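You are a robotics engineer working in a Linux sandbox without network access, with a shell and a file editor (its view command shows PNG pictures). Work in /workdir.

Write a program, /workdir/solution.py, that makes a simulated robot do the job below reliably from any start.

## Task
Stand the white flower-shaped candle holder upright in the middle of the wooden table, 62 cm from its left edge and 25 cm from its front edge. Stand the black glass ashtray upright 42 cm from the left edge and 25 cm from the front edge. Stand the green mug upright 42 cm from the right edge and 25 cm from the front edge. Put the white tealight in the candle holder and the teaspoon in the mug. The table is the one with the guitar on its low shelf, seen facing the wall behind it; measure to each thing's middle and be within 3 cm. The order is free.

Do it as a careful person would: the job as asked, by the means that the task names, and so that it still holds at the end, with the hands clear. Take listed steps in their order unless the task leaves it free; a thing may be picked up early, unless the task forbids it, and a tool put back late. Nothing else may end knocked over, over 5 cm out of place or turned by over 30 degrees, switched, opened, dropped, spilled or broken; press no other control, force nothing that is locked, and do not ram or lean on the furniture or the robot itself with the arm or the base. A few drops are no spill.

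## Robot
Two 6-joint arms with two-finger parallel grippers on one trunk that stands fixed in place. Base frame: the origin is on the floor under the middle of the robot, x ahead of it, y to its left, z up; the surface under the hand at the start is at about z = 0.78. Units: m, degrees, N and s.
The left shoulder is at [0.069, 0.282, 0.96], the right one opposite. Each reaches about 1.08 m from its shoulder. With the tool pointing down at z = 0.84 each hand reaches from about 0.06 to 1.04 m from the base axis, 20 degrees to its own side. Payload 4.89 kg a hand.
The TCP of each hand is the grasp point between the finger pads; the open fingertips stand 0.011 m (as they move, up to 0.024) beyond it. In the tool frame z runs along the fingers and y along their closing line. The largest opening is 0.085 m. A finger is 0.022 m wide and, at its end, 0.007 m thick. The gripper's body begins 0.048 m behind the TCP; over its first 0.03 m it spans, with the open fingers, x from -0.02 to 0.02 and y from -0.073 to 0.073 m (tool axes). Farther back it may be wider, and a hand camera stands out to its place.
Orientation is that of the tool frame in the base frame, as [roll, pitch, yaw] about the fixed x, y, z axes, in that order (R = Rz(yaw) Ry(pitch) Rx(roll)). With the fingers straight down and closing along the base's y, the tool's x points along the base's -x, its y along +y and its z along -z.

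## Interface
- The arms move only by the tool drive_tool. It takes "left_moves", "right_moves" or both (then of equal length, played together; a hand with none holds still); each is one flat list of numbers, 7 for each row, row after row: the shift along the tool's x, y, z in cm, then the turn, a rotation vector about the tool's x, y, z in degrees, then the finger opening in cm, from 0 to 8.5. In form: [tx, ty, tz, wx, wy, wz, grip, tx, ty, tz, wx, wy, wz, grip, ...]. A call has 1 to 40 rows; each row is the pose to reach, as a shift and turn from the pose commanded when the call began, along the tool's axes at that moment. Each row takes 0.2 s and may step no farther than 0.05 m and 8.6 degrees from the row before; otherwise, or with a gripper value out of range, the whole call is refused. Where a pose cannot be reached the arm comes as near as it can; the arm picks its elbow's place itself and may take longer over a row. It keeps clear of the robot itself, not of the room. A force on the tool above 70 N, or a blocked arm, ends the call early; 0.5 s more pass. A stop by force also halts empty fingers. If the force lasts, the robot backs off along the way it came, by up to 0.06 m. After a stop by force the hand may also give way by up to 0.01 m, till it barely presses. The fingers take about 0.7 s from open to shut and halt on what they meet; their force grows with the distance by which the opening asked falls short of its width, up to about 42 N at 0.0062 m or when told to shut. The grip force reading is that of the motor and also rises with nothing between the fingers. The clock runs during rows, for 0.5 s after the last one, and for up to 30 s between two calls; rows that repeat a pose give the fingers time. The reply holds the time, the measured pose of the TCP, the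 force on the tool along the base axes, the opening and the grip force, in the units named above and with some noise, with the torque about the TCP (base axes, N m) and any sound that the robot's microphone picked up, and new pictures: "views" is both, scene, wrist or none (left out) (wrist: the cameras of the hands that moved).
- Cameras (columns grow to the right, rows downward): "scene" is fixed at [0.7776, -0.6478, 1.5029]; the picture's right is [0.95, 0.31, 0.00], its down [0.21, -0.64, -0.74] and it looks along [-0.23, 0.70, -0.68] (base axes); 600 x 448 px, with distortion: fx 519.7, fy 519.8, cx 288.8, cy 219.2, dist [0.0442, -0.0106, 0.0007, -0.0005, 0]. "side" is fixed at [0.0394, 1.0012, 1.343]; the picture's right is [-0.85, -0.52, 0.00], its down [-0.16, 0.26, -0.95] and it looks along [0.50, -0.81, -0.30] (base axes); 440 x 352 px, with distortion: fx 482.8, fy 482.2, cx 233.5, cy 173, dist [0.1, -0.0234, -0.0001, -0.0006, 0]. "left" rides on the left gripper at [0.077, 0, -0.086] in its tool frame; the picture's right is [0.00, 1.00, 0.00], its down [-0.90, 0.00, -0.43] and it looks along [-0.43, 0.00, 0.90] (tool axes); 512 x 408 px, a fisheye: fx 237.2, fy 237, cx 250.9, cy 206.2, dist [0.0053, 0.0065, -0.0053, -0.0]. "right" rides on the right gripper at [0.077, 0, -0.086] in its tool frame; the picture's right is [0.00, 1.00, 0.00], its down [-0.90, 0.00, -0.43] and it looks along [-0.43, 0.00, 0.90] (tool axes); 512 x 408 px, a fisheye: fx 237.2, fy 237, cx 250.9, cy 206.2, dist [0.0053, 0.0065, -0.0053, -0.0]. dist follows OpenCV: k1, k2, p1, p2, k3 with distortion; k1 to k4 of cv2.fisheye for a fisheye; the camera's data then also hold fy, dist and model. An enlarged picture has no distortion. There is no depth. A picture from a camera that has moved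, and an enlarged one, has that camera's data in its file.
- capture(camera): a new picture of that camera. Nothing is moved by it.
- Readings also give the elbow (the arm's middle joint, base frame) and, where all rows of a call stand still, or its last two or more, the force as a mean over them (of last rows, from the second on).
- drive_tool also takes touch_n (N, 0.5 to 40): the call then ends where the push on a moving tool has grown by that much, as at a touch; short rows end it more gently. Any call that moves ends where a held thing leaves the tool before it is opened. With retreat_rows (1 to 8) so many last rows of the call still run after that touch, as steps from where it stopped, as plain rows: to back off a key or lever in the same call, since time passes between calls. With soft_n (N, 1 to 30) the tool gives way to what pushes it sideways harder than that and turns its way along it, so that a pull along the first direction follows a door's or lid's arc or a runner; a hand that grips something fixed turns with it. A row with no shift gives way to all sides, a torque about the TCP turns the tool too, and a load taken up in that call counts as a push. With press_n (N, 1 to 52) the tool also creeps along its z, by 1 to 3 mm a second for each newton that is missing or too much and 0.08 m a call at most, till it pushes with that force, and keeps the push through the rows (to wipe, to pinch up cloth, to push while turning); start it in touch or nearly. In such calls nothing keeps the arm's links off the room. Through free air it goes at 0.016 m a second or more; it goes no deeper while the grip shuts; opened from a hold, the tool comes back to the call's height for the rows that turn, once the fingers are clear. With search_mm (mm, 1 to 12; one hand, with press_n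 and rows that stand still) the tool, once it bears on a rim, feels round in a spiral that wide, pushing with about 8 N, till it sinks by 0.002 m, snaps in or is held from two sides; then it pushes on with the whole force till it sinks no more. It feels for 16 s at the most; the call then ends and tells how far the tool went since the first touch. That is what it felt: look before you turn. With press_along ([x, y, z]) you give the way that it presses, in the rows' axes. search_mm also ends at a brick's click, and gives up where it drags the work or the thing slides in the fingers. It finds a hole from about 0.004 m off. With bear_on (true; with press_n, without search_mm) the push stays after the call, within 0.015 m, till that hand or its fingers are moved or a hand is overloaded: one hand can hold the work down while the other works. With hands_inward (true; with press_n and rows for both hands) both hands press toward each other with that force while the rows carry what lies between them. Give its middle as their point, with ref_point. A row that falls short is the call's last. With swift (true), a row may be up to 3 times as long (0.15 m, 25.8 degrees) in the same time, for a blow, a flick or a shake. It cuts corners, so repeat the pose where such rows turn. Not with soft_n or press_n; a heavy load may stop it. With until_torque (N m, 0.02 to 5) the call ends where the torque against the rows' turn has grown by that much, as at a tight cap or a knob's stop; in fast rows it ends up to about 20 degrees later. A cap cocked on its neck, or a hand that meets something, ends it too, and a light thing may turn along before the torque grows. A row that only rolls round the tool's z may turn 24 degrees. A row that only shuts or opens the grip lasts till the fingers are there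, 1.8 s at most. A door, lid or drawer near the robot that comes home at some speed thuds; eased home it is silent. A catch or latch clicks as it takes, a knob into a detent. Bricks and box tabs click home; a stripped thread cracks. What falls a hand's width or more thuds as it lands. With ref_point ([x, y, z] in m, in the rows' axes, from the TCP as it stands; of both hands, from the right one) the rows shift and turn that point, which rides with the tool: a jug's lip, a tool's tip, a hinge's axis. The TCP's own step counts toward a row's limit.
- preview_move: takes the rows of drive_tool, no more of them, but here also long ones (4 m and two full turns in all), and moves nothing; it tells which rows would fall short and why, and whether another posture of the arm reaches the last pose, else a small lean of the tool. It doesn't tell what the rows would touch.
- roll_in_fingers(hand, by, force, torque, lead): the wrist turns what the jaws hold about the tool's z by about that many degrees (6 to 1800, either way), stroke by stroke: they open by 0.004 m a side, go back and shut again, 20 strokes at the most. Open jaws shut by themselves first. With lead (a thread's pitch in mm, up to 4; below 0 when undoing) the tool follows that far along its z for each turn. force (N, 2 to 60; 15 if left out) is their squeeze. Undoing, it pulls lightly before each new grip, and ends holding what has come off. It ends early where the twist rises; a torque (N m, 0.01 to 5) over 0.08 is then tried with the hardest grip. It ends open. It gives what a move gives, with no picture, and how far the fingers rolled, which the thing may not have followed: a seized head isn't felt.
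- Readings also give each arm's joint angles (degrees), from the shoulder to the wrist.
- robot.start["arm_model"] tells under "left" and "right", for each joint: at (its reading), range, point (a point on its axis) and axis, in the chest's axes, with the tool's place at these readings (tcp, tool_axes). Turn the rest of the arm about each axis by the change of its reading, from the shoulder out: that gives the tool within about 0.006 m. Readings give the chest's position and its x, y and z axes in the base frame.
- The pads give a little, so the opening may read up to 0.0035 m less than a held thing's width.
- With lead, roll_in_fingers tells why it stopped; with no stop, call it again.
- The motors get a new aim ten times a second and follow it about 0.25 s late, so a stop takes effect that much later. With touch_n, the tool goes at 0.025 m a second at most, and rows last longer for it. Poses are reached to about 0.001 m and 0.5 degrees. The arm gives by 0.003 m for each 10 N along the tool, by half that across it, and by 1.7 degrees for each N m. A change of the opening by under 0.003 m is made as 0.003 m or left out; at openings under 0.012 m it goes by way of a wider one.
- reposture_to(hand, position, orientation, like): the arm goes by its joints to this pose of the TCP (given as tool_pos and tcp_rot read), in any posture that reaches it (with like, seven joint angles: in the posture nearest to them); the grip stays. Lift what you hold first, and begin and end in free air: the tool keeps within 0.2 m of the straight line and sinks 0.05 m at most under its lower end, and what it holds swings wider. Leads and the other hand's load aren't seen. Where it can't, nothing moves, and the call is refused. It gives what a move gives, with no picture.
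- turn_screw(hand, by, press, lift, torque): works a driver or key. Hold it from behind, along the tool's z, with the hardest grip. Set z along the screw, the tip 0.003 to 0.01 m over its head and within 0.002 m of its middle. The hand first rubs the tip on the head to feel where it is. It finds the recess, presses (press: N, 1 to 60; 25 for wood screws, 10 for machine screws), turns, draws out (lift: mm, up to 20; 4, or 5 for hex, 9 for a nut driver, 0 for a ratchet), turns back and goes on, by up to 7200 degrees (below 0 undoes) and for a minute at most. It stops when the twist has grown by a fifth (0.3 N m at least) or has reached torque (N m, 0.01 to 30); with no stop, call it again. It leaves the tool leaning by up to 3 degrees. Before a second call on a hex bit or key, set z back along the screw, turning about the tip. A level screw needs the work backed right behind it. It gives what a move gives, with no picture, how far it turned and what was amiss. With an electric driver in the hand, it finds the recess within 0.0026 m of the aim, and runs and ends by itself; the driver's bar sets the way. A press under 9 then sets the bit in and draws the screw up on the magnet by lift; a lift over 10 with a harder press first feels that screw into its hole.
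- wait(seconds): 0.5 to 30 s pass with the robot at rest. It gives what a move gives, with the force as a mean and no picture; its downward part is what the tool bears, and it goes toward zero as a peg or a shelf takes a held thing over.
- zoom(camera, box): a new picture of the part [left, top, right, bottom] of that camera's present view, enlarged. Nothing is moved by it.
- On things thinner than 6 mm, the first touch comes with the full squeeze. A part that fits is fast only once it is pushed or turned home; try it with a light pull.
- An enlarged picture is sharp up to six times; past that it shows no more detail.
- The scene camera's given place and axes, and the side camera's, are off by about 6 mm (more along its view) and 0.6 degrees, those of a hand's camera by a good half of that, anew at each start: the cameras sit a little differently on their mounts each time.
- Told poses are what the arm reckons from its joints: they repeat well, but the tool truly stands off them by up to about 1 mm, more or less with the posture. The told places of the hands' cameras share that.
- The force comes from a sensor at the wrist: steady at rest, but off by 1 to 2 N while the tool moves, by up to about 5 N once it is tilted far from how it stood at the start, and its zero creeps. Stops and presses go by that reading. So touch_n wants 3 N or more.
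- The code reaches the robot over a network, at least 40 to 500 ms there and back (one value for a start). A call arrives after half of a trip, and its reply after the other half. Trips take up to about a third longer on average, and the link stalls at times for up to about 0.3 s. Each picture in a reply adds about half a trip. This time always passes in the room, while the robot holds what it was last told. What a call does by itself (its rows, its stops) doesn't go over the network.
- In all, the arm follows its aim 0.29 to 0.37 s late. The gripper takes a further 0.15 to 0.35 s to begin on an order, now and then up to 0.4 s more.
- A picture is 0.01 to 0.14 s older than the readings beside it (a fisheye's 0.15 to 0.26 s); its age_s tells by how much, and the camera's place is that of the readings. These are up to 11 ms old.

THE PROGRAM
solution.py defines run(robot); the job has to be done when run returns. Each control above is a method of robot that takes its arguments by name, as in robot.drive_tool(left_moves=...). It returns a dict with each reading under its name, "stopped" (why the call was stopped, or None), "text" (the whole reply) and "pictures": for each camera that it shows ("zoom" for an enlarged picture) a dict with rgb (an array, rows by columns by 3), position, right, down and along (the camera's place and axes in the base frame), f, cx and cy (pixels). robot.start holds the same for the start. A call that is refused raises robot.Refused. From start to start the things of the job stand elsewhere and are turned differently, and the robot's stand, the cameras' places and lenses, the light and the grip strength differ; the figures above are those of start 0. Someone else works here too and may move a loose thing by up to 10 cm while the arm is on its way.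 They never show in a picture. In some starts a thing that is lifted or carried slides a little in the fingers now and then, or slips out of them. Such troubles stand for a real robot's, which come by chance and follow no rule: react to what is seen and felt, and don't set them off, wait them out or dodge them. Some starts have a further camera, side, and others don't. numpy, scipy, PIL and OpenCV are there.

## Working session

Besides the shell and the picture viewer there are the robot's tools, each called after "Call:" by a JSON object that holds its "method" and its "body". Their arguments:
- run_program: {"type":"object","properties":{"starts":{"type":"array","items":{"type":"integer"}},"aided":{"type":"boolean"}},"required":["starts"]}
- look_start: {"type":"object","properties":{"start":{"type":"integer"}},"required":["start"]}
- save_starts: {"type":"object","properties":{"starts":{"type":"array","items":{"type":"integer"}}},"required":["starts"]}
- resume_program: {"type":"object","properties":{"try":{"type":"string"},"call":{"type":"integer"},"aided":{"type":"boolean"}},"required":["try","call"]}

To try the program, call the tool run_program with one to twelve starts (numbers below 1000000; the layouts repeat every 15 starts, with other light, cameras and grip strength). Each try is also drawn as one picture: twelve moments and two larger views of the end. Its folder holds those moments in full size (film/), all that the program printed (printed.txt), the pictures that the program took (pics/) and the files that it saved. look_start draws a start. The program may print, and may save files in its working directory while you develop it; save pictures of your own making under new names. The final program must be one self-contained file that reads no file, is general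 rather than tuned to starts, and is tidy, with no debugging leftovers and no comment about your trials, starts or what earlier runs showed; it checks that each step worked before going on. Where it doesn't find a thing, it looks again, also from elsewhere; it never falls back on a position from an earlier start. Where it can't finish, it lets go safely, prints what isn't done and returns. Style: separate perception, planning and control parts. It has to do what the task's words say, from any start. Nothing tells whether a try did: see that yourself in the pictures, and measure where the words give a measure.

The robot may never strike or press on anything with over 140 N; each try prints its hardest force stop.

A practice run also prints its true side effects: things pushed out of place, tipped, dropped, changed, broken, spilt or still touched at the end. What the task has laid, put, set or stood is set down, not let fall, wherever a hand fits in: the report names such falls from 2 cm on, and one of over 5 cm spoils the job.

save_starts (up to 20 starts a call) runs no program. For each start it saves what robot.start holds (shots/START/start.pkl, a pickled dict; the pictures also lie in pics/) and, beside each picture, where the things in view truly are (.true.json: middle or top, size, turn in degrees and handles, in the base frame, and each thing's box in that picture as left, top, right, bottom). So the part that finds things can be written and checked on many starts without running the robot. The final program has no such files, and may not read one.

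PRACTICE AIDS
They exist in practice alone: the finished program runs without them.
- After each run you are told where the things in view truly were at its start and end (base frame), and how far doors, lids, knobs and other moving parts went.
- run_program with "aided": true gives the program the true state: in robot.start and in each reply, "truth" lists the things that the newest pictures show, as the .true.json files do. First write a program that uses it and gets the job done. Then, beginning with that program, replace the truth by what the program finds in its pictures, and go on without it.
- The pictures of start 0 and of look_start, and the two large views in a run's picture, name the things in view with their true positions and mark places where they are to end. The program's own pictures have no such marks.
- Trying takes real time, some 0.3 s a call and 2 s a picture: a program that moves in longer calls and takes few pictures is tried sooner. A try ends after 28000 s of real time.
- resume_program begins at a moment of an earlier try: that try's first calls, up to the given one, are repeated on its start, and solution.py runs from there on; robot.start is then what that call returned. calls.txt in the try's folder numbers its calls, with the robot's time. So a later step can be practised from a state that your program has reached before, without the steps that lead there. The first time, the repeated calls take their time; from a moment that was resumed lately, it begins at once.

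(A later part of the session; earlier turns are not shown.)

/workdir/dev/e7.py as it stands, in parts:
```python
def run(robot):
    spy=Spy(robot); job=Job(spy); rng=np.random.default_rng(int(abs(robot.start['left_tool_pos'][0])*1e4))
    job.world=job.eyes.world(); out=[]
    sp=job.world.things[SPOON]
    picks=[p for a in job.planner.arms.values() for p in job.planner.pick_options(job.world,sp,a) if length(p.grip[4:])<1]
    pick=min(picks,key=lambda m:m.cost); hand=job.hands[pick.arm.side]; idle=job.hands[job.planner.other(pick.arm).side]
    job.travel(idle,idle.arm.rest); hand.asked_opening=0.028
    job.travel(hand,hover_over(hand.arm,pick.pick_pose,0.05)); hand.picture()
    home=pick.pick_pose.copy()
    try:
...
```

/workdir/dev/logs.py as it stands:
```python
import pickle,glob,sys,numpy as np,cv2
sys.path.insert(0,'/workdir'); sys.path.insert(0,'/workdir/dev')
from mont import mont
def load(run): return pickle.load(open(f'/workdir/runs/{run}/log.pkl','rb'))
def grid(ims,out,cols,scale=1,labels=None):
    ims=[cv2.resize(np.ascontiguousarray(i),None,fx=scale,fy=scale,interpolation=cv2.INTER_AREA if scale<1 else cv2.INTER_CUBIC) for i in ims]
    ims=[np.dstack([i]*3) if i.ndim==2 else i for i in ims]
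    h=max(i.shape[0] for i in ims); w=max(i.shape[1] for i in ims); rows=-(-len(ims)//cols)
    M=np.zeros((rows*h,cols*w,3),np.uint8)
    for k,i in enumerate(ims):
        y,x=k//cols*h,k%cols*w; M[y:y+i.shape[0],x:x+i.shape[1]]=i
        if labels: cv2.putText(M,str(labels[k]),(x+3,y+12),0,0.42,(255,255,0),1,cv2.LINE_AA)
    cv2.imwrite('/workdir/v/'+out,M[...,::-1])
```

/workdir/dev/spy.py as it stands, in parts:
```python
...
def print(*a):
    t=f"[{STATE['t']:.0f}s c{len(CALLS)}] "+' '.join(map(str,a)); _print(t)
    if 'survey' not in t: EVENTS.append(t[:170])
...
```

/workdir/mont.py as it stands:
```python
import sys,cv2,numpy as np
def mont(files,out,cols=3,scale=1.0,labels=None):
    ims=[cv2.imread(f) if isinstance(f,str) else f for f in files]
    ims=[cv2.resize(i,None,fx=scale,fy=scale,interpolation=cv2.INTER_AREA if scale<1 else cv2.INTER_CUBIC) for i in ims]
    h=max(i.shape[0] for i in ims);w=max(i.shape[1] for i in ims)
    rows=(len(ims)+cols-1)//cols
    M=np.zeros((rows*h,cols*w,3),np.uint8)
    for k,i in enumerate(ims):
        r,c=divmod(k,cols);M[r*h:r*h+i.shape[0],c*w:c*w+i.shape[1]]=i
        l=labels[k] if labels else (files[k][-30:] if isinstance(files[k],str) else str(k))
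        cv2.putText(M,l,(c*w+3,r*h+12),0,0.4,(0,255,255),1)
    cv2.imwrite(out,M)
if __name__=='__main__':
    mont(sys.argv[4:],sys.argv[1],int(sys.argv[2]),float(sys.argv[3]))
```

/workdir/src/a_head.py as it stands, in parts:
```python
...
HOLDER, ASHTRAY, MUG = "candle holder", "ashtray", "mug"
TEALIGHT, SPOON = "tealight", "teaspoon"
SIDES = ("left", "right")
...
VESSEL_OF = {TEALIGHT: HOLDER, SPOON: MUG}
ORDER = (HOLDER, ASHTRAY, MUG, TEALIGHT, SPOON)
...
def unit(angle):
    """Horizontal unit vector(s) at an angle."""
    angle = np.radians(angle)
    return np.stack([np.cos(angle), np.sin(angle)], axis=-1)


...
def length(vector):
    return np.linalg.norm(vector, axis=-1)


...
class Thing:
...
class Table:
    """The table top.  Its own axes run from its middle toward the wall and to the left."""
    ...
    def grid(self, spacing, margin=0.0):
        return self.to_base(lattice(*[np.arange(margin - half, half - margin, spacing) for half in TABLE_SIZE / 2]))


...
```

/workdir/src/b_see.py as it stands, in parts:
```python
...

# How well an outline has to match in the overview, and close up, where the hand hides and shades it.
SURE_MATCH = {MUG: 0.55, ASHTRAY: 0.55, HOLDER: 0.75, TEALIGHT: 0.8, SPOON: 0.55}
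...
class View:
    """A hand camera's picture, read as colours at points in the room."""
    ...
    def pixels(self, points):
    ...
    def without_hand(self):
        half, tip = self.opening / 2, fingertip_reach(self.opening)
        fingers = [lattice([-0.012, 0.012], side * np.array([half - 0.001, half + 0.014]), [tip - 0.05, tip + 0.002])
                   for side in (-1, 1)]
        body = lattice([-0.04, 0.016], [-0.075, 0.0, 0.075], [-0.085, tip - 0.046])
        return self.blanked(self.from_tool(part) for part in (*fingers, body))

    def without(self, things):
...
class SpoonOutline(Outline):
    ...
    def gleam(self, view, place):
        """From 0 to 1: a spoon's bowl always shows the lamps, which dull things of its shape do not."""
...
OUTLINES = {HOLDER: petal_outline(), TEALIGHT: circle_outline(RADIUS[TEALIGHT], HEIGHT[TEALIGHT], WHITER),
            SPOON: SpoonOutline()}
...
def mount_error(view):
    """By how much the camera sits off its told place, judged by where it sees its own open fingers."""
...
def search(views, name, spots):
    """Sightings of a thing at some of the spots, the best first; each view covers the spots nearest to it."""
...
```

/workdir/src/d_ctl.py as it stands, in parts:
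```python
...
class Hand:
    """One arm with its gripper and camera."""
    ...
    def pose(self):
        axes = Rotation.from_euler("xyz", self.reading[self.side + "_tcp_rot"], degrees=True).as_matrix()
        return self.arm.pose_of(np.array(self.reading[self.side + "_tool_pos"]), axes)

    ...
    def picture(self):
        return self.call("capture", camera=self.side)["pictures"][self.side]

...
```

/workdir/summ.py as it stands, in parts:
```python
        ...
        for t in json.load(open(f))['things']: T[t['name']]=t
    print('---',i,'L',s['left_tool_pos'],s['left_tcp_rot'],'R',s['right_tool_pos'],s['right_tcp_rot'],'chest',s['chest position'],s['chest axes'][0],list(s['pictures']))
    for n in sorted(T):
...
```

Call:
{"method": "run_program", "body": {"starts": [20,21,22,27], "aided": true}}

```text
start 20: the program ran to its end; ended at 371 s after 182 calls; force stops 0; side effects: none; picture: runs/012_start20/film.png
truly, at the start (base frame, m): tealight holder middle [0.827, 0.162, 0.805], turned 179.0 degrees; guitar table top [0.79, -0.1, 0.78], turned -90.0 degrees; glass ashtray middle [0.917, 0.468, 0.802], turned 10.0 degrees; mug middle [0.674, 0.191, 0.827], turned -90.0 degrees; unlit tealight middle [0.775, 0.37, 0.787], turned 5.0 degrees; teaspoon middle [0.799, -0.024, 0.787], turned 174.0 degrees
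truly, at the end (base frame, m): tealight holder middle [0.789, -0.098, 0.805], turned 175.0 degrees; guitar table top [0.79, -0.1, 0.78], turned -90.0 degrees; glass ashtray middle [0.789, 0.099, 0.802], turned 7.0 degrees; mug middle [0.787, -0.308, 0.827], turned -90.0 degrees; unlit tealight middle [0.791, -0.097, 0.837], turned 7.0 degrees; teaspoon middle [0.799, -0.291, 0.847], turned 146.0 degrees
truly, parts that move: capo jaw turns from 0 (shut) to 28 (open) degrees: -0 at the start, -0 to -0 on the way, -0 at the end
 0.467], 0, False), 'candl': ([0.826, 0.16], 21, False), 'teali': ([0.772, 0.367], 0, False), 'teasp': ([0.788, -0.291], 160, True)}
[182s c88] > candle holder left [ 0.79 -0.1 ] cost 0.7
[218s c100] The candle holder: it slipped out of the left hand.
[230s c109] survey {'mug': ([0.788, -0.29], -25, False), 'ashtr': ([0.916, 0.468], 0, False), 'candl': ([0.789, -0.099], 17, False), 'teali': ([0.773, 0.367], 0, False), 'teasp': ([0.788, -0.29], 160, True)}
[230s c109] > tealight left in cost 1.0
[258s c121]   STOP ['attempt', 'carry'] stopped in row 12 (left hand): the held thing left the tool; the commanded pose is now the measured one
[258s c121] The tealight: it slipped out of the left hand.
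[269s c131] survey {'mug': ([0.788, -0.29], -95, False), 'ashtr': ([0.914, 0.468], 0, False), 'candl': ([0.788, -0.099], 17, False), 'teali': ([0.78, 0.271], 0, False), 'teasp': ([0.788, -0.29], 160, True)}
[269s c131] > tealight left in cost 1.0
[319s c157] survey {'mug': ([0.788, -0.29], -30, False), 'ashtr': ([0.915, 0.468], 0, False), 'candl': ([0.788, -0.099], 17, False), 'teali': ([0.788, -0.096], 0, True), 'teasp': ([0.788, -0.29], 160, True)}
[319s c157] > ashtray left [0.79 0.1 ] cost 0.0
[361s c181] survey {'mug': ([0.788, -0.29], -30, False), 'ashtr': ([0.79, 0.097], 0, False), 'candl': ([0.788, -0.099], 17, False), 'teali': ([0.788, -0.096], 0, True), 'teasp': ([0.788, -0.29], 160, True)}
[370s c183] The table is laid.
-----
[4s c7] > mug right [ 0.79 -0.3 ] cost 0.1
[58s c28] > teaspoon right in cost 1.3
[74s c31]   MOVED teaspoon [0.799, -0.024, 0.787] [0.851, 0.009, 0.787] 18
[74s c32]   MOVED teaspoon [0.851, 0.009, 0.787] [0.874, 0.02, 0.787] 0
[74s c33] The teaspoon: the teaspoon is not where it was.
[85s c41] > teaspoon right in cost 3.6
[119s c53]   STOP ['attempt', 'carry'] stopped in row 19 (right hand): the held thing left the tool; the commanded pose is now the measured one
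[119s c53] The teaspoon: it slipped out of the right hand.
[127s c59] > teaspoon right in cost 1.0
[182s c88] > candle holder left [ 0.79 -0.1 ] cost 0.7
[218s c100] The candle holder: it slipped out of the left hand.
[230s c109] > tealight left in cost 1.0
[258s c121]   STOP ['attempt', 'carry'] stopped in row 12 (left hand): the held thing left the tool; the commanded pose is now the measured one
[258s c121] The tealight: it slipped out of the left hand.
[269s c131] > tealight left in cost 1.0
[319s c157] > ashtray left [0.79 0.1 ] cost 0.0
[370s c183] The table is laid.

start 21: the program ran to its end; ended at 309 s after 143 calls; force stops 0; side effects: none; picture: runs/012_start21/film.png
truly, at the start (base frame, m): tealight holder middle [0.724, 0.284, 0.805], turned -154.0 degrees; guitar table top [0.84, -0.05, 0.78], turned -90.0 degrees; glass ashtray middle [0.719, 0.49, 0.802], turned 79.0 degrees; mug middle [0.722, -0.251, 0.827], turned -90.0 degrees; unlit tealight middle [0.741, 0.082, 0.787], turned 60.0 degrees; teaspoon middle [0.618, 0.186, 0.787], turned -86.0 degrees
truly, at the end (base frame, m): tealight holder middle [0.84, -0.05, 0.805], turned -137.0 degrees; guitar table top [0.84, -0.05, 0.78], turned -90.0 degrees; glass ashtray middle [0.839, 0.148, 0.802], turned 80.0 degrees; mug middle [0.838, -0.257, 0.827], turned -92.0 degrees; unlit tealight middle [0.842, -0.049, 0.837], turned 60.0 degrees; teaspoon middle [0.851, -0.219, 0.853], turned -151.0 degrees
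truly, parts that move: capo jaw turns from 0 (shut) to 28 (open) degrees: -0 at the start, -0 to -0 on the way, -0 at the end
, False), 'candl': ([0.842, -0.052], 21, False), 'teali': ([0.74, 0.081], 0, False), 'teasp': ([0.616, 0.185], -84, False)}
[91s c43] > ashtray left [0.84 0.15] cost 0.0
[129s c62] survey {'mug': ([0.841, -0.24], -95, False), 'ashtr': ([0.843, 0.146], 0, False), 'candl': ([0.842, -0.052], 21, False), 'teali': ([0.74, 0.081], 0, False), 'teasp': ([0.617, 0.186], -84, False)}
[129s c62] > tealight right in cost 0.2
[170s c85] survey {'mug': ([0.84, -0.24], -95, False), 'ashtr': ([0.843, 0.146], 0, False), 'candl': ([0.843, -0.052], 21, False), 'teali': ([0.839, -0.053], 0, True), 'teasp': ([0.616, 0.186], -84, False)}
[170s c85] > teaspoon left [0.7  0.04] cost 1.9
[206s c96]   STOP ['carry', 'go'] stopped in row 4 (left hand): the held thing left the tool; the commanded pose is now the measured one
[206s c96] The teaspoon: it slipped out of the left hand.
[215s c102] survey {'mug': ([0.841, -0.24], -95, False), 'ashtr': ([0.843, 0.145], 0, False), 'candl': ([0.843, -0.053], 21, False), 'teali': ([0.839, -0.053], 0, True), 'teasp': ([0.616, 0.188], -83, False)}
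[215s c102] > teaspoon left [0.7  0.04] cost 1.9
[243s c105]   MOVED teaspoon [0.618, 0.189, 0.787] [0.643, 0.136, 0.787] 13
[243s c107] The teaspoon: the teaspoon is not where it was.
[253s c114] survey {'mug': ([0.841, -0.24], -95, False), 'ashtr': ([0.842, 0.145], 0, False), 'candl': ([0.842, -0.052], 21, False), 'teali': ([0.839, -0.052], 0, True), 'teasp': ([0.644, 0.135], -80, False)}
[253s c114] > teaspoon right in cost 1.2
[303s c142] survey {'mug': ([0.84, -0.24], -95, False), 'ashtr': ([0.844, 0.145], 0, False), 'candl': ([0.843, -0.052], 21, False), 'teali': ([0.839, -0.053], 0, True), 'teasp': ([0.84, -0.24], -132, True)}
[309s c144] The table is laid.
-----
[3s c6] > mug right [ 0.84 -0.25] cost 0.0
[44s c25] > candle holder left [ 0.84 -0.05] cost 0.9
[79s c36] The candle holder: it slipped out of the left hand.
[91s c43] > ashtray left [0.84 0.15] cost 0.0
[129s c62] > tealight right in cost 0.2
[170s c85] > teaspoon left [0.7  0.04] cost 1.9
[206s c96]   STOP ['carry', 'go'] stopped in row 4 (left hand): the held thing left the tool; the commanded pose is now the measured one
[206s c96] The teaspoon: it slipped out of the left hand.
[215s c102] > teaspoon left [0.7  0.04] cost 1.9
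[243s c105]   MOVED teaspoon [0.618, 0.189, 0.787] [0.643, 0.136, 0.787] 13
[243s c107] The teaspoon: the teaspoon is not where it was.
[253s c114] > teaspoon right in cost 1.2
[309s c144] The table is laid.

start 22: the program ran to its end; ended at 1441 s after 523 calls; force stops 0; side effects: none; picture: runs/012_start22/film.png
truly, at the start (base frame, m): tealight holder middle [0.814, 0.311, 0.805], turned -17.0 degrees; guitar table top [0.74, -0.1, 0.78], turned -90.0 degrees; glass ashtray middle [0.79, 0.465, 0.802], turned 115.0 degrees; mug middle [0.595, -0.23, 0.827], turned -90.0 degrees; unlit tealight middle [0.515, 0.161, 0.787], turned 71.0 degrees; teaspoon middle [0.569, 0.005, 0.787], turned -11.0 degrees
truly, at the end (base frame, m): tealight holder middle [0.738, -0.097, 0.805], turned -34.0 degrees; guitar table top [0.74, -0.1, 0.78], turned -90.0 degrees; glass ashtray middle [0.738, 0.105, 0.802], turned 115.0 degrees; mug middle [0.738, -0.301, 0.827], turned -91.0 degrees; unlit tealight middle [0.74, -0.096, 0.837], turned 71.0 degrees; teaspoon middle [0.589, -0.348, 0.787], turned 64.0 degrees
truly, parts that move: capo jaw turns from 0 (shut) to 28 (open) degrees: -0 at the start, -0 to -0 on the way, -0 at the end
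ce.
-----
[4s c6] > mug right [ 0.74 -0.3 ] cost 0.0
[49s c25] > candle holder left [ 0.74 -0.1 ] cost 1.2
[82s c34]   STOP ['attempt', 'carry'] stopped in row 23 (left hand): the held thing left the tool; the commanded pose is now the measured one
[82s c34] The candle holder: it slipped out of the left hand.
[96s c41] > candle holder left [ 0.74 -0.1 ] cost 0.7
[142s c60] > tealight right in cost 0.2
[196s c83] > ashtray left [0.74 0.1 ] cost 0.0
[237s c102] > teaspoon right in cost 0.9
[279s c118] The teaspoon: it is not in the mug's mouth.
[312s c129] > teaspoon right [ 0.6  -0.25] cost 4.6
[353s c134] The teaspoon: the teaspoon is not where it was.
[364s c141] > teaspoon right [ 0.6  -0.25] cost 4.6
[406s c146] The teaspoon: the teaspoon is not where it was.
[417s c153] > teaspoon right [ 0.6  -0.25] cost 4.6
[458s c158] The teaspoon: the teaspoon is not where it was.
[469s c165] > teaspoon right [ 0.6  -0.25] cost 4.6
[511s c170] The teaspoon: the teaspoon is not where it was.
[522s c177] > teaspoon right [ 0.6  -0.25] cost 4.6
[564s c182] The teaspoon: the teaspoon is not where it was.
[575s c189] > teaspoon right [ 0.6  -0.25] cost 4.6
[650s c211] > teaspoon right in cost 2.1
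[689s c227] The teaspoon: it is not in the mug's mouth.
[719s c238] > teaspoon right in cost 3.2
[758s c254] The teaspoon: it is not in the mug's mouth.
[787s c265] > teaspoon right in cost 3.6
[827s c281] The teaspoon: it is not in the mug's mouth.
[857s c292] > teaspoon right [ 0.6  -0.43] cost 9.1
[917s c314] > teaspoon right in cost 4.6
[956s c330] The teaspoon: it is not in the mug's mouth.
[985s c341] > teaspoon right in cost 5.0
[1025s c357] The teaspoon: it is not in the mug's mouth.
[1054s c368] > teaspoon right in cost 6.1
[1094s c384] The teaspoon: it is not in the mug's mouth.
[1123s c395] > teaspoon right in cost 6.5
[1162s c411] The teaspoon: it is not in the mug's mouth.
[1192s c422] > teaspoon right in cost 7.6
[1231s c438] The teaspoon: it is not in the mug's mouth.
[1260s c449] > teaspoon right in cost 8.0
[1289s c461]   STOP ['attempt', 'carry'] stopped in row 10 (right hand): the held thing left the tool; the commanded pose is now the measured one
[1289s c461] The teaspoon: it slipped out of the right hand.
[1300s c467] > teaspoon right in cost 8.0
[1339s c483] The teaspoon: it is not in the mug's mouth.
[1367s c495] > teaspoon right in cost 9.0
[1406s c511] The teaspoon: it is not in the mug's mouth.
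[1441s c524] Not done: the teaspoon is not in its place.

start 27: the program ran to its end; ended at 458 s after 204 calls; force stops 0; side effects: none; picture: runs/012_start27/film.png
truly, at the start (base frame, m): tealight holder middle [0.917, 0.024, 0.805], turned 103.0 degrees; guitar table top [0.84, -0.05, 0.78], turned -90.0 degrees; glass ashtray middle [0.645, 0.369, 0.802], turned -144.0 degrees; mug middle [0.714, -0.335, 0.827], turned -90.0 degrees; unlit tealight middle [0.618, -0.013, 0.787], turned -140.0 degrees; teaspoon middle [0.753, -0.147, 0.787], turned -91.0 degrees
truly, at the end (base frame, m): tealight holder middle [0.838, -0.053, 0.805], turned 105.0 degrees; guitar table top [0.84, -0.05, 0.78], turned -90.0 degrees; glass ashtray middle [0.837, 0.148, 0.802], turned -143.0 degrees; mug middle [0.837, -0.258, 0.827], turned -90.0 degrees; unlit tealight middle [0.838, -0.051, 0.837], turned -141.0 degrees; teaspoon middle [0.853, -0.242, 0.848], turned -179.0 degrees
truly, parts that move: capo jaw turns from 0 (shut) to 28 (open) degrees: -0 at the start, -0 to -0 on the way, -0 at the end
, 36, False), 'teali': ([0.617, -0.013], 0, False), 'teasp': ([0.75, -0.147], -86, False)}
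[129s c65] > teaspoon right in cost 2.1
[172s c81] The teaspoon: it is not in the mug's mouth.
[199s c92] survey {'mug': ([0.837, -0.242], -95, False), 'ashtr': ([0.642, 0.368], 0, False), 'candl': ([0.914, 0.023], 36, False), 'teali': ([0.617, -0.015], 0, False), 'teasp': ([0.75, -0.147], -84, False)}
[199s c92] > candle holder left [ 0.84 -0.05] cost 0.8
[235s c104] The candle holder: it slipped out of the left hand.
[248s c111] survey {'mug': ([0.836, -0.242], -95, False), 'ashtr': ([0.642, 0.368], 0, False), 'candl': ([0.836, -0.053], -7, False), 'teali': ([0.617, -0.015], 0, False), 'teasp': ([0.75, -0.147], -84, False)}
[248s c111] > ashtray left [0.84 0.15] cost 0.0
[290s c130] survey {'mug': ([0.836, -0.242], -25, False), 'ashtr': ([0.836, 0.146], 0, False), 'candl': ([0.836, -0.053], -7, False), 'teali': ([0.617, -0.014], 0, False), 'teasp': ([0.75, -0.147], -84, False)}
[290s c130] > tealight right in cost 0.1
[338s c153] survey {'mug': ([0.837, -0.242], -95, False), 'ashtr': ([0.836, 0.146], 0, False), 'candl': ([0.837, -0.054], -6, False), 'teali': ([0.834, -0.057], 0, True), 'teasp': ([0.751, -0.147], -84, False)}
[338s c153] > teaspoon left [ 0.7  -0.14] cost 7.2
[401s c175] survey {'mug': ([0.837, -0.242], -95, False), 'ashtr': ([0.836, 0.146], 0, False), 'candl': ([0.836, -0.054], -7, False), 'teali': ([0.834, -0.057], 0, True), 'teasp': ([0.7, -0.151], 165, False)}
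[401s c175] > teaspoon right in cost 2.6
[450s c203] survey {'mug': ([0.837, -0.242], -95, False), 'ashtr': ([0.836, 0.146], 0, False), 'candl': ([0.836, -0.054], -7, False), 'teali': ([0.834, -0.057], 0, True), 'teasp': ([0.837, -0.242], -180, True)}
[458s c205] The table is laid.
-----
[4s c7] > mug right [ 0.84 -0.25] cost 0.0
[18s c10]   MOVED mug [0.714, -0.335, 0.827] [0.784, -0.32, 0.827] 0
[18s c12] The mug: it has been moved.
[27s c19] > mug right [ 0.84 -0.25] cost 0.0
[65s c38] > teaspoon right in cost 0.6
[103s c54] The teaspoon: it is not in the mug's mouth.
[129s c65] > teaspoon right in cost 2.1
[172s c81] The teaspoon: it is not in the mug's mouth.
[199s c92] > candle holder left [ 0.84 -0.05] cost 0.8
[235s c104] The candle holder: it slipped out of the left hand.
[248s c111] > ashtray left [0.84 0.15] cost 0.0
[290s c130] > tealight right in cost 0.1
[338s c153] > teaspoon left [ 0.7  -0.14] cost 7.2
[401s c175] > teaspoon right in cost 2.6
[458s c205] The table is laid.
```

```bash
cd /workdir && cat > dev/env.py <<'E'
import sys,pickle,glob,time,os
sys.path.insert(0,'/workdir/dev')
from logs import *
from types import SimpleNamespace as NS
for f in ('a_head','b_see','c_plan','d_ctl'): exec(compile(open(f'/workdir/src/{f}.py').read(),f,'exec'))
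RUNS=[os.path.basename(p) for p in sorted(glob.glob('/workdir/runs/00[789]_*'))]
def true_thing(l,n):
    T=l['truth'][n]; xy=np.array(T['centre'][:2])
    if n==MUG: xy=xy-0.019*unit(T['yaw'])
    return Thing(n,xy,T['yaw'],n in VESSEL_OF and T['centre'][2]>0.82)
def true_table(l):
    return Table(np.array(l['truth']['guitar table']['top'][:2]),0.0)
def hand_of(l): return NS(side=l['side'],pose=l['pose'],opening=l['opening'],picture=lambda:l['picture'])
def view_of(l,err=np.zeros(3),hand=True):
    v=View(l['picture'],hand_of(l),err)
    return v.without_hand() if hand else v
def calib(L):
    out={}
    for s in SIDES:
        e=[mount_error(view_of(l,hand=False)) for l in L if l['tag']=='survey' and l['side']==s][:3]
        e=[x for x in e if x is not None]; out[s]=np.median(e,axis=0) if e else np.zeros(3)
    return out
def shown(v):
    im=v.picture['rgb'].copy(); m=np.isnan(v.colours[...,0]); im[m]=im[m]//2+np.array([0,60,60],np.uint8); return im
def draw(im,v,pts,col=(0,255,0)):
    for u in v.pixels(pts): 
        if abs(u).max()<5000: cv2.circle(im,(int(u[0]*8),int(u[1]*8)),5,col,-1,cv2.LINE_AA,3)
def calls(run): return pickle.load(open(f'/workdir/runs/{run}/calls.pkl','rb'))
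def pictures(run):
    """pictures of a spy run as log entries"""
    C=calls(run); start=C[0]['reply']; H={s:Hand(NS(start=start),s) for s in SIDES}; L=[]
    for i,c in enumerate(C):
        r=c.get('reply')
        if not r: continue
        if 'left_tool_pos' in r or 'right_tool_pos' in r:
            for s in SIDES:
                if s+'_tool_pos' in r: H[s].reading=r
        if c['name'] in('capture','zoom'):
            s=c['kw']['camera']; st=c['stack']
            tag='survey' if 'overview' in st else 'zoom' if c['name']=='zoom' else st[st.index('attempt')+1] if 'attempt' in st else st[-3]
            L.append(dict(i=i,tag=tag,side=s,picture=list(r['pictures'].values())[0],pose=H[s].pose,opening=H[s].opening,truth=c['truth'],stack=st))
    return L
E
cat > dev/calls.py <<'E'
exec(open('/workdir/dev/env.py').read())
C=calls(sys.argv[1]); a,b=int(sys.argv[2]),int(sys.argv[3]); name=sys.argv[4] if len(sys.argv)>4 else None
for i in range(a,min(b+1,len(C))):
    c=C[i]; r=c.get('reply',{}); s='left' if 'left_moves' in c['kw'] or c['kw'].get('camera')=='left' else 'right'
    st=[x for x in c['stack'][2:] if x not in('attempt','call','send','despite_setbacks','follow')]
    out=f"{i} {c['name'][:5]} {s[0]} {'/'.join(st)}"
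    if c['name']=='drive_tool' and r:
        m=c['kw'][s+'_moves']; out+=f" n={len(m)//7} ask={m[-1]:.2f} t={r['time']} p={r[s+'_tool_pos']} F={r[s+'_wrist_force']} gap={r[s+'_finger_gap']} f={r[s+'_finger_force']} {(r['stopped'] or '')[:60]}"
    if name:
        T=[v for k,v in c['truth'].items() if name in k]
        if T: out+=f" | {T[0]['centre']} {T[0]['yaw']} {T[0]['tilt']}"
    print(out,c.get('refused',''))
E
python3 dev/calls.py 012_start20 88 101 holder; python3 dev/calls.py 012_start21 28 37 holder; python3 dev/calls.py 012_start22 26 53 holder
```

```text
88 drive r travel n=7 ask=8.50 t=189.2 p=[0.4207, -0.3993, 1.1599] F=[0.5, 0.8, 0.3] gap=0.0853 f=0.1  | [0.827, 0.162, 0.805] 179.0 0 
89 drive l approach/travel n=22 ask=8.50 t=194.5 p=[0.8447, 0.2256, 0.9202] F=[-0.7, -0.6, 1.3] gap=0.0853 f=0.0  | [0.827, 0.162, 0.805] 179.0 0 
90 captu l approach/look_again/close_look/picture | [0.827, 0.162, 0.805] 179.0 0 
91 drive l take/take/go n=5 ask=8.50 t=196.9 p=[0.8454, 0.2268, 0.8482] F=[-0.8, -0.6, 1.5] gap=0.0853 f=0.0  | [0.827, 0.162, 0.805] 179.0 0 
92 captu l take/take/look_again/close_look/picture | [0.827, 0.162, 0.805] 179.0 0 
93 drive l take/take/feel n=16 ask=8.50 t=201.6 p=[0.8284, 0.1649, 0.8072] F=[-1.6, -0.6, 0.5] gap=0.0853 f=0.1  | [0.827, 0.162, 0.805] 179.0 0 
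94 drive l take/take/grasp/grasp/set_opening n=1 ask=0.00 t=203.8 p=[0.8284, 0.165, 0.8074] F=[-1.9, 0.0, 0.7] gap=0.078 f=27.5  | [0.827, 0.162, 0.805] 178.0 1 
95 drive l carry/go n=4 ask=7.50 t=205.5 p=[0.829, 0.1658, 0.8269] F=[-1.1, -0.1, -0.3] gap=0.078 f=16.9  | [0.827, 0.163, 0.825] 178.0 1 
96 drive l carry n=23 ask=7.50 t=211.1 p=[0.7899, -0.0955, 0.8273] F=[-1.1, 0.0, -0.1] gap=0.078 f=16.2  | [0.788, -0.098, 0.825] 178.0 1 
97 drive l set_down/go n=2 ask=7.50 t=212.4 p=[0.79, -0.0953, 0.8275] F=[-1.0, 0.0, 0.2] gap=0.078 f=16.4  | [0.788, -0.098, 0.825] 178.0 1 
98 drive l set_down/lower/feel n=18 ask=7.50 t=215.9 p=[0.7907, -0.0954, 0.8066] F=[-1.2, -0.5, -0.6] gap=0.0755 f=10.6 stopped in row 13 (left hand): the force on the tool changed | [0.789, -0.1, 0.806] 177.0 0 
99 drive l set_down/lower/feel n=8 ask=7.50 t=217.7 p=[0.7912, -0.0949, 0.8025] F=[-1.1, 0.0, 0.9] gap=0.0755 f=0.1 stopped in row 5 (left hand): the force on the tool changed  | [0.789, -0.098, 0.805] 175.0 0 
100 drive l let_go/release/set_opening n=1 ask=8.50 t=219.2 p=[0.7912, -0.095, 0.8027] F=[-0.8, -0.4, 0.9] gap=0.0853 f=0.1  | [0.789, -0.098, 0.805] 175.0 0 
101 drive l let_go/go n=9 ask=8.50 t=222.0 p=[0.8073, -0.0353, 0.8434] F=[-1.2, -1.4, 0.9] gap=0.0853 f=0.0  | [0.789, -0.098, 0.805] 175.0 0 
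28 drive l take/take/go n=5 ask=8.50 t=60.0 p=[0.7582, 0.3432, 0.848] F=[-1.9, 1.4, 2.0] gap=0.0853 f=0.0  | [0.724, 0.284, 0.805] -154.0 0 
29 captu l take/take/look_again/close_look/picture | [0.724, 0.284, 0.805] -154.0 0 
30 drive l take/take/feel n=16 ask=8.50 t=64.0 p=[0.7263, 0.287, 0.8068] F=[-1.7, 2.5, 1.5] gap=0.0853 f=0.1  | [0.724, 0.284, 0.805] -154.0 0 
31 drive l take/take/grasp/grasp/set_opening n=1 ask=0.00 t=66.0 p=[0.7266, 0.2877, 0.807] F=[-1.4, 3.0, 4.2] gap=0.0773 f=27.3  | [0.724, 0.283, 0.805] -154.0 0 
32 drive l carry/go n=4 ask=7.43 t=67.5 p=[0.726, 0.2872, 0.8266] F=[-2.0, 1.7, -0.1] gap=0.0773 f=17.8  | [0.724, 0.283, 0.825] -153.0 0 
33 drive l carry n=33 ask=7.43 t=74.8 p=[0.8416, -0.0452, 0.8273] F=[-1.6, 2.2, -1.2] gap=0.0773 f=17.4  | [0.84, -0.05, 0.825] -138.0 0 
34 drive l set_down/go n=2 ask=7.43 t=75.8 p=[0.8407, -0.0459, 0.8266] F=[-2.0, 1.9, -0.5] gap=0.0773 f=17.8  | [0.839, -0.05, 0.825] -138.0 0 
35 drive l set_down/lower/feel n=18 ask=7.43 t=79.1 p=[0.8416, -0.0458, 0.8065] F=[-1.5, 2.1, 0.4] gap=0.0827 f=0.0 stopped in row 13 (left hand): the force on the tool changed | [0.84, -0.05, 0.805] -137.0 0 
36 drive l let_go/release/set_opening n=1 ask=8.50 t=80.3 p=[0.8417, -0.0458, 0.8067] F=[-1.5, 2.1, 0.4] gap=0.0853 f=0.0  | [0.84, -0.05, 0.805] -137.0 0 
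37 drive l let_go/go n=9 ask=8.50 t=82.8 p=[0.8576, 0.0152, 0.8474] F=[-1.8, 2.1, 0.6] gap=0.0853 f=0.1  | [0.84, -0.05, 0.805] -137.0 0 
26 drive l approach/travel n=26 ask=8.50 t=64.9 p=[0.7785, 0.2496, 0.9204] F=[0.0, -0.5, -1.6] gap=0.0851 f=0.0  | [0.814, 0.311, 0.805] -17.0 0 
27 captu l approach/look_again/close_look/picture | [0.814, 0.311, 0.805] -17.0 0 
28 drive l take/take/go n=5 ask=8.50 t=67.5 p=[0.7797, 0.2539, 0.848] F=[-0.1, 0.4, -1.2] gap=0.0851 f=0.0  | [0.814, 0.311, 0.805] -17.0 0 
29 captu l take/take/look_again/close_look/picture | [0.814, 0.311, 0.805] -17.0 0 
30 drive l take/take/feel n=15 ask=8.50 t=72.2 p=[0.8118, 0.3071, 0.8072] F=[-0.2, -0.2, -1.5] gap=0.0851 f=0.0  | [0.814, 0.311, 0.805] -17.0 0 
31 drive l take/take/grasp/grasp/set_opening n=1 ask=0.00 t=74.5 p=[0.8115, 0.3072, 0.8074] F=[-0.3, -0.9, -1.3] gap=0.0773 f=21.8  | [0.814, 0.311, 0.805] -18.0 1 
32 drive l carry/go n=4 ask=7.43 t=76.3 p=[0.8112, 0.3073, 0.8263] F=[0.5, -0.3, -2.7] gap=0.0773 f=21.3  | [0.815, 0.311, 0.824] -18.0 1 
33 drive l carry n=36 ask=7.43 t=81.7 p=[0.7613, 0.044, 0.828] F=[0.4, 0.0, -3.0] gap=0.0747 f=17.1 stopped in row 23 (left hand): the held thing left the tool; | [0.766, 0.048, 0.827] -39.0 3 
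34 drive l let_go/release/set_opening n=1 ask=8.50 t=83.3 p=[0.7615, 0.0442, 0.8276] F=[0.1, 0.1, -2.0] gap=0.0851 f=0.1  | [0.754, 0.038, 0.805] -38.0 0 
35 drive l let_go/go n=9 ask=8.50 t=86.2 p=[0.7139, 0.0025, 0.8689] F=[0.3, 0.0, -2.3] gap=0.0851 f=0.1  | [0.753, 0.037, 0.805] -36.0 0 
36 drive l survey/survey/travel n=31 ask=8.50 t=93.4 p=[0.5778, 0.1741, 1.1798] F=[0.6, -0.1, -0.4] gap=0.0849 f=0.1  | [0.753, 0.037, 0.805] -36.0 0 
37 drive r survey/survey/travel n=6 ask=8.50 t=95.7 p=[0.5778, -0.3655, 1.1799] F=[-0.6, -0.2, 0.6] gap=0.0851 f=0.1  | [0.753, 0.037, 0.805] -36.0 0 
38 captu l survey/survey/survey/overview/picture | [0.753, 0.037, 0.805] -36.0 0 
39 captu r survey/survey/survey/overview/picture | [0.753, 0.037, 0.805] -36.0 0 
40 zoom l survey/survey/survey/find/find_spoon/enlarged/enlarged | [0.753, 0.037, 0.805] -36.0 0 
41 drive r travel n=6 ask=8.50 t=103.5 p=[0.4202, -0.3992, 1.1595] F=[0.4, 0.3, 0.2] gap=0.0851 f=0.0  | [0.753, 0.037, 0.805] -36.0 0 
42 drive l approach/travel n=20 ask=8.50 t=108.5 p=[0.7861, 0.0953, 0.9213] F=[-2.3, -1.8, 4.4] gap=0.0849 f=0.0  | [0.753, 0.037, 0.805] -36.0 0 
43 captu l approach/look_again/close_look/picture | [0.753, 0.037, 0.805] -36.0 0 
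44 drive l take/take/go n=5 ask=8.50 t=111.1 p=[0.7861, 0.0957, 0.8477] F=[-1.8, -1.7, 4.9] gap=0.0849 f=0.0  | [0.753, 0.037, 0.805] -36.0 0 
45 captu l take/take/look_again/close_look/picture | [0.753, 0.037, 0.805] -36.0 0 
46 drive l take/take/feel n=16 ask=8.50 t=115.9 p=[0.7557, 0.04, 0.807] F=[-1.9, -1.9, 4.7] gap=0.0849 f=0.0  | [0.753, 0.037, 0.805] -36.0 0 
47 drive l take/take/grasp/grasp/set_opening n=1 ask=0.00 t=118.3 p=[0.7559, 0.0402, 0.8073] F=[-2.2, -2.1, 7.5] gap=0.0747 f=22.6  | [0.754, 0.036, 0.805] -35.0 0 
48 drive l carry/go n=4 ask=7.17 t=120.1 p=[0.7549, 0.0406, 0.826] F=[-2.1, -2.0, 2.9] gap=0.0747 f=22.6  | [0.753, 0.036, 0.824] -35.0 0 
49 drive l carry n=12 ask=7.17 t=123.5 p=[0.7412, -0.0903, 0.8274] F=[-2.2, -1.4, 2.6] gap=0.0752 f=16.6  | [0.74, -0.094, 0.824] -35.0 3 
50 drive l set_down/go n=2 ask=7.17 t=125.0 p=[0.7407, -0.0912, 0.8271] F=[-2.3, -1.8, 2.8] gap=0.0752 f=16.2  | [0.739, -0.095, 0.824] -35.0 3 
51 drive l set_down/lower/feel n=18 ask=7.17 t=128.3 p=[0.7411, -0.0906, 0.8085] F=[-2.6, -2.0, 3.4] gap=0.0747 f=15.4 stopped in row 12 (left hand): the force on the tool changed | [0.739, -0.095, 0.806] -35.0 0 
52 drive l set_down/lower/feel n=9 ask=7.17 t=129.9 p=[0.7408, -0.0915, 0.8069] F=[-1.7, -2.0, 2.7] gap=0.0729 f=12.5 stopped in row 4 (left hand): the force on the tool changed  | [0.738, -0.097, 0.806] -34.0 0 
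53 drive l let_go/release/set_opening n=1 ask=8.50 t=131.4 p=[0.7407, -0.0916, 0.8071] F=[-1.7, -2.3, 3.7] gap=0.0849 f=0.1  | [0.738, -0.097, 0.805] -34.0 0 
```

```bash
cd /workdir && python3 - <<'E'
exec(open('/workdir/dev/env.py').read())
ims=[];lab=[]
for r in ['012_start20','012_start21','012_start22','012_start27']:
    for l in [l for l in pictures(r) if l['tag']=='dip_spoon'][:4]:
        v=view_of(l); im=shown(v); ims.append(im); lab.append(f"{r} {l['i']}")
grid(ims,'dip.png',3,1,lab)
E
```

```text
Traceback (most recent call last):
  File "<stdin>", line 6, in <module>
  File "/workdir/dev/logs.py", line 8, in grid
    h=max(i.shape[0] for i in ims); w=max(i.shape[1] for i in ims); rows=-(-len(ims)//cols)
ValueError: max() iterable argument is empty
```

```bash
cd /workdir && python3 - <<'E'
exec(open('/workdir/dev/env.py').read())
C=calls('012_start21'); print(C[35]['reply']['text']); print(C[35]['kw'])
C=calls('012_start22'); print(C[33]['reply']['text']); 
ims=[];lab=[]
for r in ['012_start20','012_start21','012_start22','012_start27']:
    for l in [l for l in pictures(r) if 'is_behind_mug_wall' in l['stack']][:4]:
        v=view_of(l); im=shown(v); ims.append(im); lab.append(f"{r} {l['i']}")
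print(len(ims))
if ims: grid(ims,'dip.png',3,1,lab)
print([ (l['i'],l['stack']) for l in pictures('012_start27')][8:14])
E
```

```text
time: 79.1
left_tool_pos: [0.8416, -0.0458, 0.8065]
left_tcp_rot: [-180.0, -57.1, -104.9]
left_wrist_force: [-1.5, 2.1, 0.4]
left_ft_torque: [-0.05, -0.11, 0.3]
left_finger_gap: 0.0827
left_finger_force: 0.0
left_joint angles: [9.1, 71.1, 0.0, 40.4, 102.7, 33.4, 79.5]
left_elbow: [0.4559, 0.3489, 1.0969]
right_tool_pos: [0.4203, -0.3987, 1.1591]
right_tcp_rot: [-180.0, 0.2, 179.9]
right_wrist_force: [-0.3, 0.3, -0.8]
right_ft_torque: [-0.04, -0.04, 0.0]
right_finger_gap: 0.0853
right_finger_force: 0.1
right_joint angles: [-18.4, -21.4, 0.0, 104.8, 83.5, 90.0, -18.3]
right_elbow: [-0.0849, -0.3639, 1.3561]
left joints allow a turn about the tool's z of: [250.0, -90.0]
chest position: [0.0003, 0.0, 0.9599]
chest axes: [[1.0, 0.0, 0.0], [0.0, 1.0, 0.0], [0.0, 0.0, 1.0]]
stopped in row 13 (left hand): the force on the tool changed by as much as was asked; the commanded pose now lies on the row's line, as far along as the tool got
{'left_moves': [-0.16447261693596113, -1.4355425602261265e-17, 0.10680976631127863, 0.0, 0.0, 0.0, 7.429999999999999, -0.3289452338719316, -2.871085120452334e-17, 0.21361953262256328, 0.0, 0.0, 0.0, 7.429999999999999, -0.4934178508078927, -4.306627680678461e-17, 0.3204292989338419, 0.0, 0.0, 0.0, 7.429999999999999, -0.6578904677438538, -5.742170240904587e-17, 0.4272390652451205, 0.0, 0.0, 0.0, 7.429999999999999, -0.822363084679815, -7.177712801130714e-17, 0.5340488315563992, 0.0, 0.0, 0.0, 7.429999999999999, -0.9868357016157854, -8.613255361356922e-17, 0.6408585978676838, 0.0, 0.0, 0.0, 7.429999999999999, -1.1513083185517465, -1.0048797921583048e-16, 0.7476683641789624, 0.0, 0.0, 0.0, 7.429999999999999, -1.3157809354877077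, -1.1484340481809174e-16, 0.854478130490241, 0.0, 0.0, 0.0, 7.429999999999999, -1.4802535524236689, -1.29198830420353e-16, 0.9612878968015197, 0.0, 0.0, 0.0, 7.429999999999999, -1.6447261693596393, -1.435542560226151e-16, 1.0680976631128043, 0.0, 0.0, 0.0, 7.429999999999999, -1.8091987862956005, -1.5790968162487636e-16, 1.1749074294240829, 0.0, 0.0, 0.0, 7.429999999999999, -1.9736714032315619, -1.7226510722713763e-16, 1.2817171957353617, 0.0, 0.0, 0.0, 7.429999999999999, -2.138144020167532, -1.8662053282939968e-16, 1.3885269620466463, 0.0, 0.0, 0.0, 7.429999999999999, -2.302616637103493, -2.0097595843166095e-16, 1.4953367283579249, 0.0, 0.0, 0.0, 7.429999999999999, -2.4670892540394544, -2.153313840339222e-16, 1.6021464946692037, 0.0, 0.0, 0.0, 7.429999999999999, -2.6315618709754154, -2.296868096361835e-16, 1.708956260980482, 0.0, 0.0, 0.0, 7.429999999999999, -2.796034487911386, -2.440422352384456e-16, 1.815766027291767, 0.0, 0.0, 0.0, 7.429999999999999, -2.960507104847347, -2.5839766084070686e-16, 1.9225757936030454, 0.0, 0.0, 0.0, 7.429999999999999], 'touch_n': 3.0}
time: 81.7
left_tool_pos: [0.7613, 0.044, 0.828]
left_tcp_rot: [-179.5, -56.9, 40.3]
left_wrist_force: [0.4, 0.0, -3.0]
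left_ft_torque: [0.13, -0.11, -0.02]
left_finger_gap: 0.0747
left_finger_force: 17.1
left_joint angles: [32.6, 57.5, 0.0, 75.8, 157.0, 143.4, -119.0]
left_elbow: [0.3582, 0.2209, 1.188]
right_tool_pos: [0.42, -0.399, 1.16]
right_tcp_rot: [-179.7, -0.1, 179.9]
right_wrist_force: [0.1, 0.2, -0.2]
right_ft_torque: [-0.03, 0.02, -0.02]
right_finger_gap: 0.0851
right_finger_force: 0.1
right_joint angles: [-18.2, -21.2, 0.0, 104.5, 83.3, 90.3, -18.1]
right_elbow: [-0.0841, -0.3649, 1.356]
left joints allow a turn about the tool's z of: [50.0, -290.0]
chest position: [0.0001, 0.0, 0.96]
chest axes: [[1.0, 0.0, 0.0], [0.0, 1.0, -0.0001], [0.0, 0.0001, 1.0]]
stopped in row 23 (left hand): the held thing left the tool; the commanded pose is now the measured one
9
[(18, ['run', 'run', 'survey', 'survey', 'despite_setbacks', 'survey', 'find', 'find_spoon', 'enlarged', 'enlarged', 'call']), (21, ['run', 'run', 'attempt', 'attempt', 'approach', 'look_again', 'close_look', 'picture', 'call']), (23, ['run', 'run', 'attempt', 'attempt', 'take', 'take', 'look_again', 'close_look', 'picture', 'call']), (35, ['run', 'run', 'survey', 'survey', 'despite_setbacks', 'survey', 'overview', 'picture', 'call']), (36, ['run', 'run', 'survey', 'survey', 'despite_setbacks', 'survey', 'overview', 'picture', 'call']), (37, ['run', 'run', 'survey', 'survey', 'despite_setbacks', 'survey', 'find', 'find_spoon', 'enlarged', 'enlarged', 'call'])]
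```

View /workdir/v/dip.png

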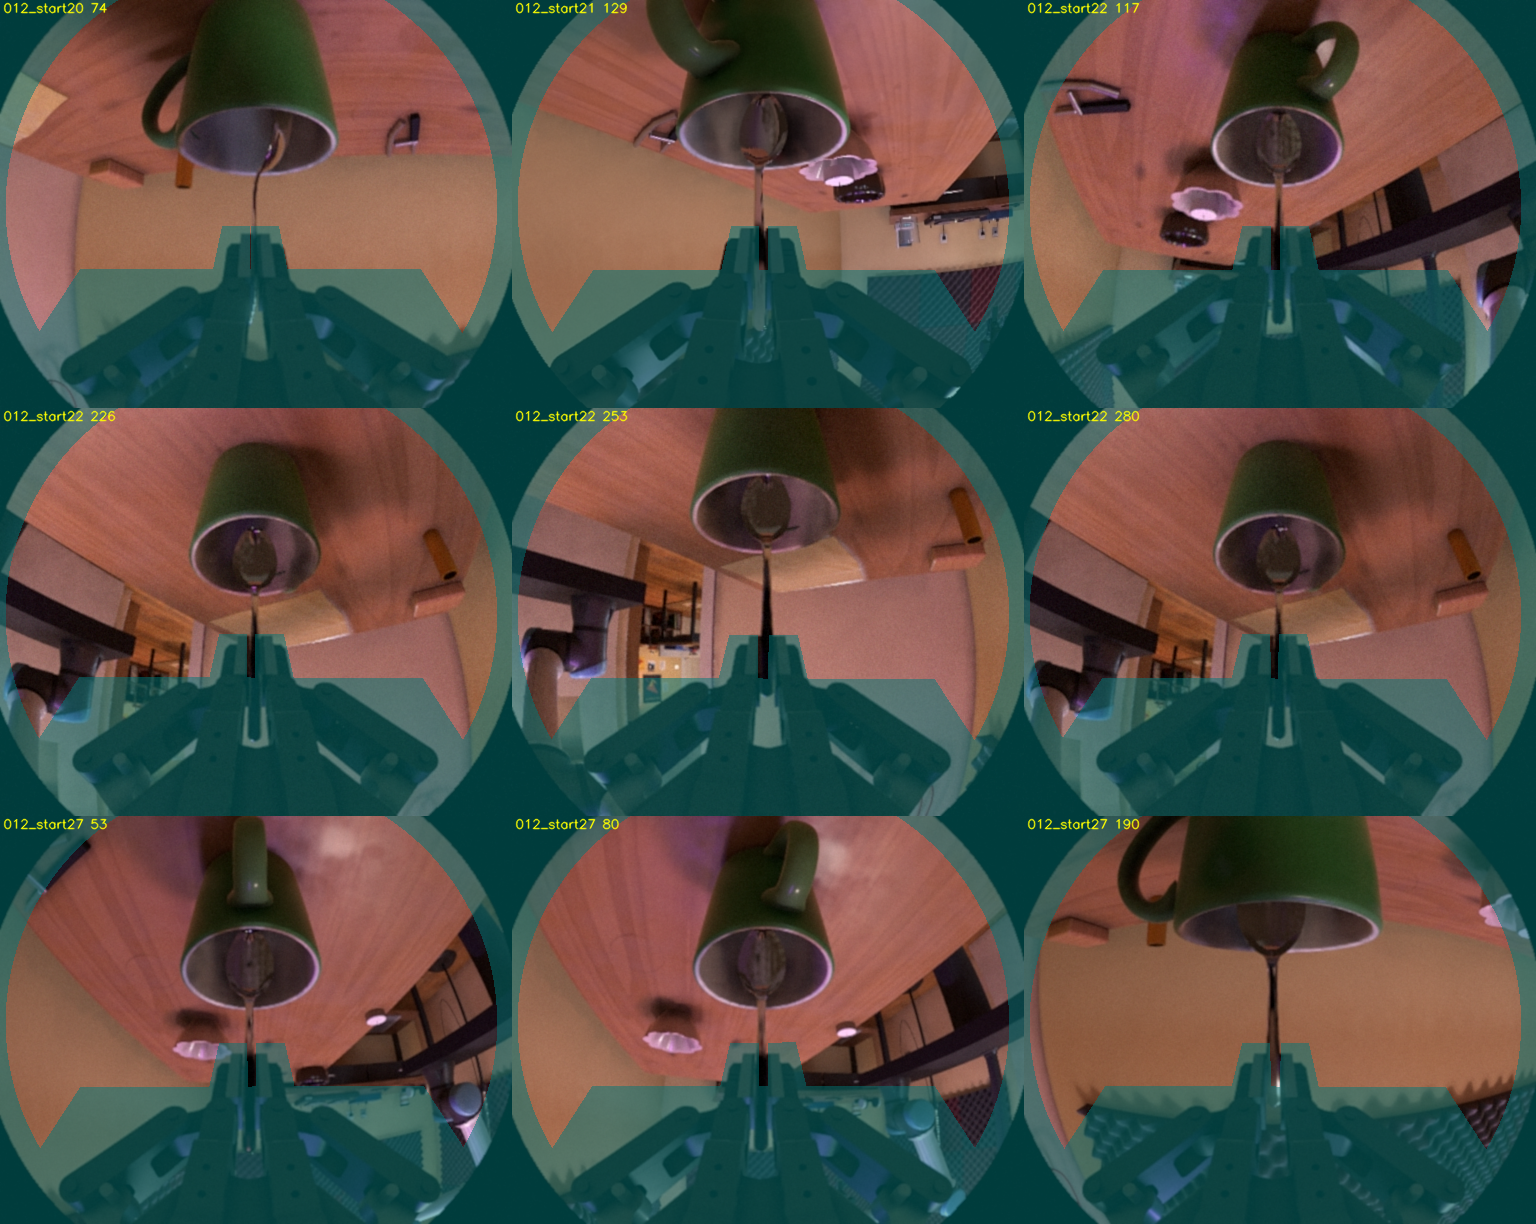

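```bash
cd /workdir && python3 - <<'E'
exec(open('/workdir/dev/env.py').read())
ims=[];lab=[]
for r,idx in [('012_start20',range(29,34)),('012_start21',range(104,108)),('012_start22',list(range(129,147))+list(range(189,196)))]:
    L=pictures(r); C=calib(L)
    for l in L:
        if l['i'] in idx and 'close_look' in l['stack']:
            T=true_thing(l,SPOON); v=view_of(l,C[l['side']]).without([true_thing(l,o) for o in ORDER if o!=SPOON]); im=shown(v)
            spots=true_table(l).grid(0.008); spots=spots[length(spots-T.xy)<0.17]
            S=search([v],SPOON,spots)
            print(r,l['i'],l['tag'],l['truth'][SPOON]['tilt'],[(round(length(s.thing.xy-T.xy)*1000),round(s.match,2),round(OUTLINES[SPOON].gleam(v,s.thing.place),2)) for s in S[:3]])
            ims.append(im); lab.append(f"{r} {l['i']}")
grid(ims[:9],'dip.png',3,1,lab)
E
```

```text
012_start20 30 attempt 0 [(1, 0.74, 1.0), (2, 0.72, 1.0), (80, 0.24, 0.58)]
012_start20 32 attempt 0 [(80, 0.21, 1.0), (74, 0.2, 0.15), (71, 0.19, 0.0)]
012_start21 104 attempt 0 [(2, 0.74, 0.78), (2, 0.73, 0.78), (7, 0.45, 1.0)]
012_start21 106 attempt 13 [(80, 0.28, 0.0), (77, 0.28, 0.0), (115, 0.25, 0.13)]
012_start22 131 attempt 5 [(2, 0.6, 1.0), (3, 0.58, 1.0), (113, 0.33, 0.57)]
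012_start22 133 attempt 5 [(12, 0.45, 0.44), (28, 0.32, 0.12), (104, 0.32, 0.25)]
012_start22 143 attempt 5 [(2, 0.54, 1.0), (2, 0.54, 1.0), (33, 0.38, 0.03)]
012_start22 145 attempt 5 [(8, 0.43, 0.71), (10, 0.33, 0.1), (6, 0.33, 0.08)]
012_start22 191 attempt 5 [(3, 0.5, 1.0), (34, 0.39, 0.0), (17, 0.35, 1.0)]
012_start22 193 attempt 5 [(10, 0.48, 0.3), (2, 0.32, 0.14), (102, 0.3, 0.62)]
```

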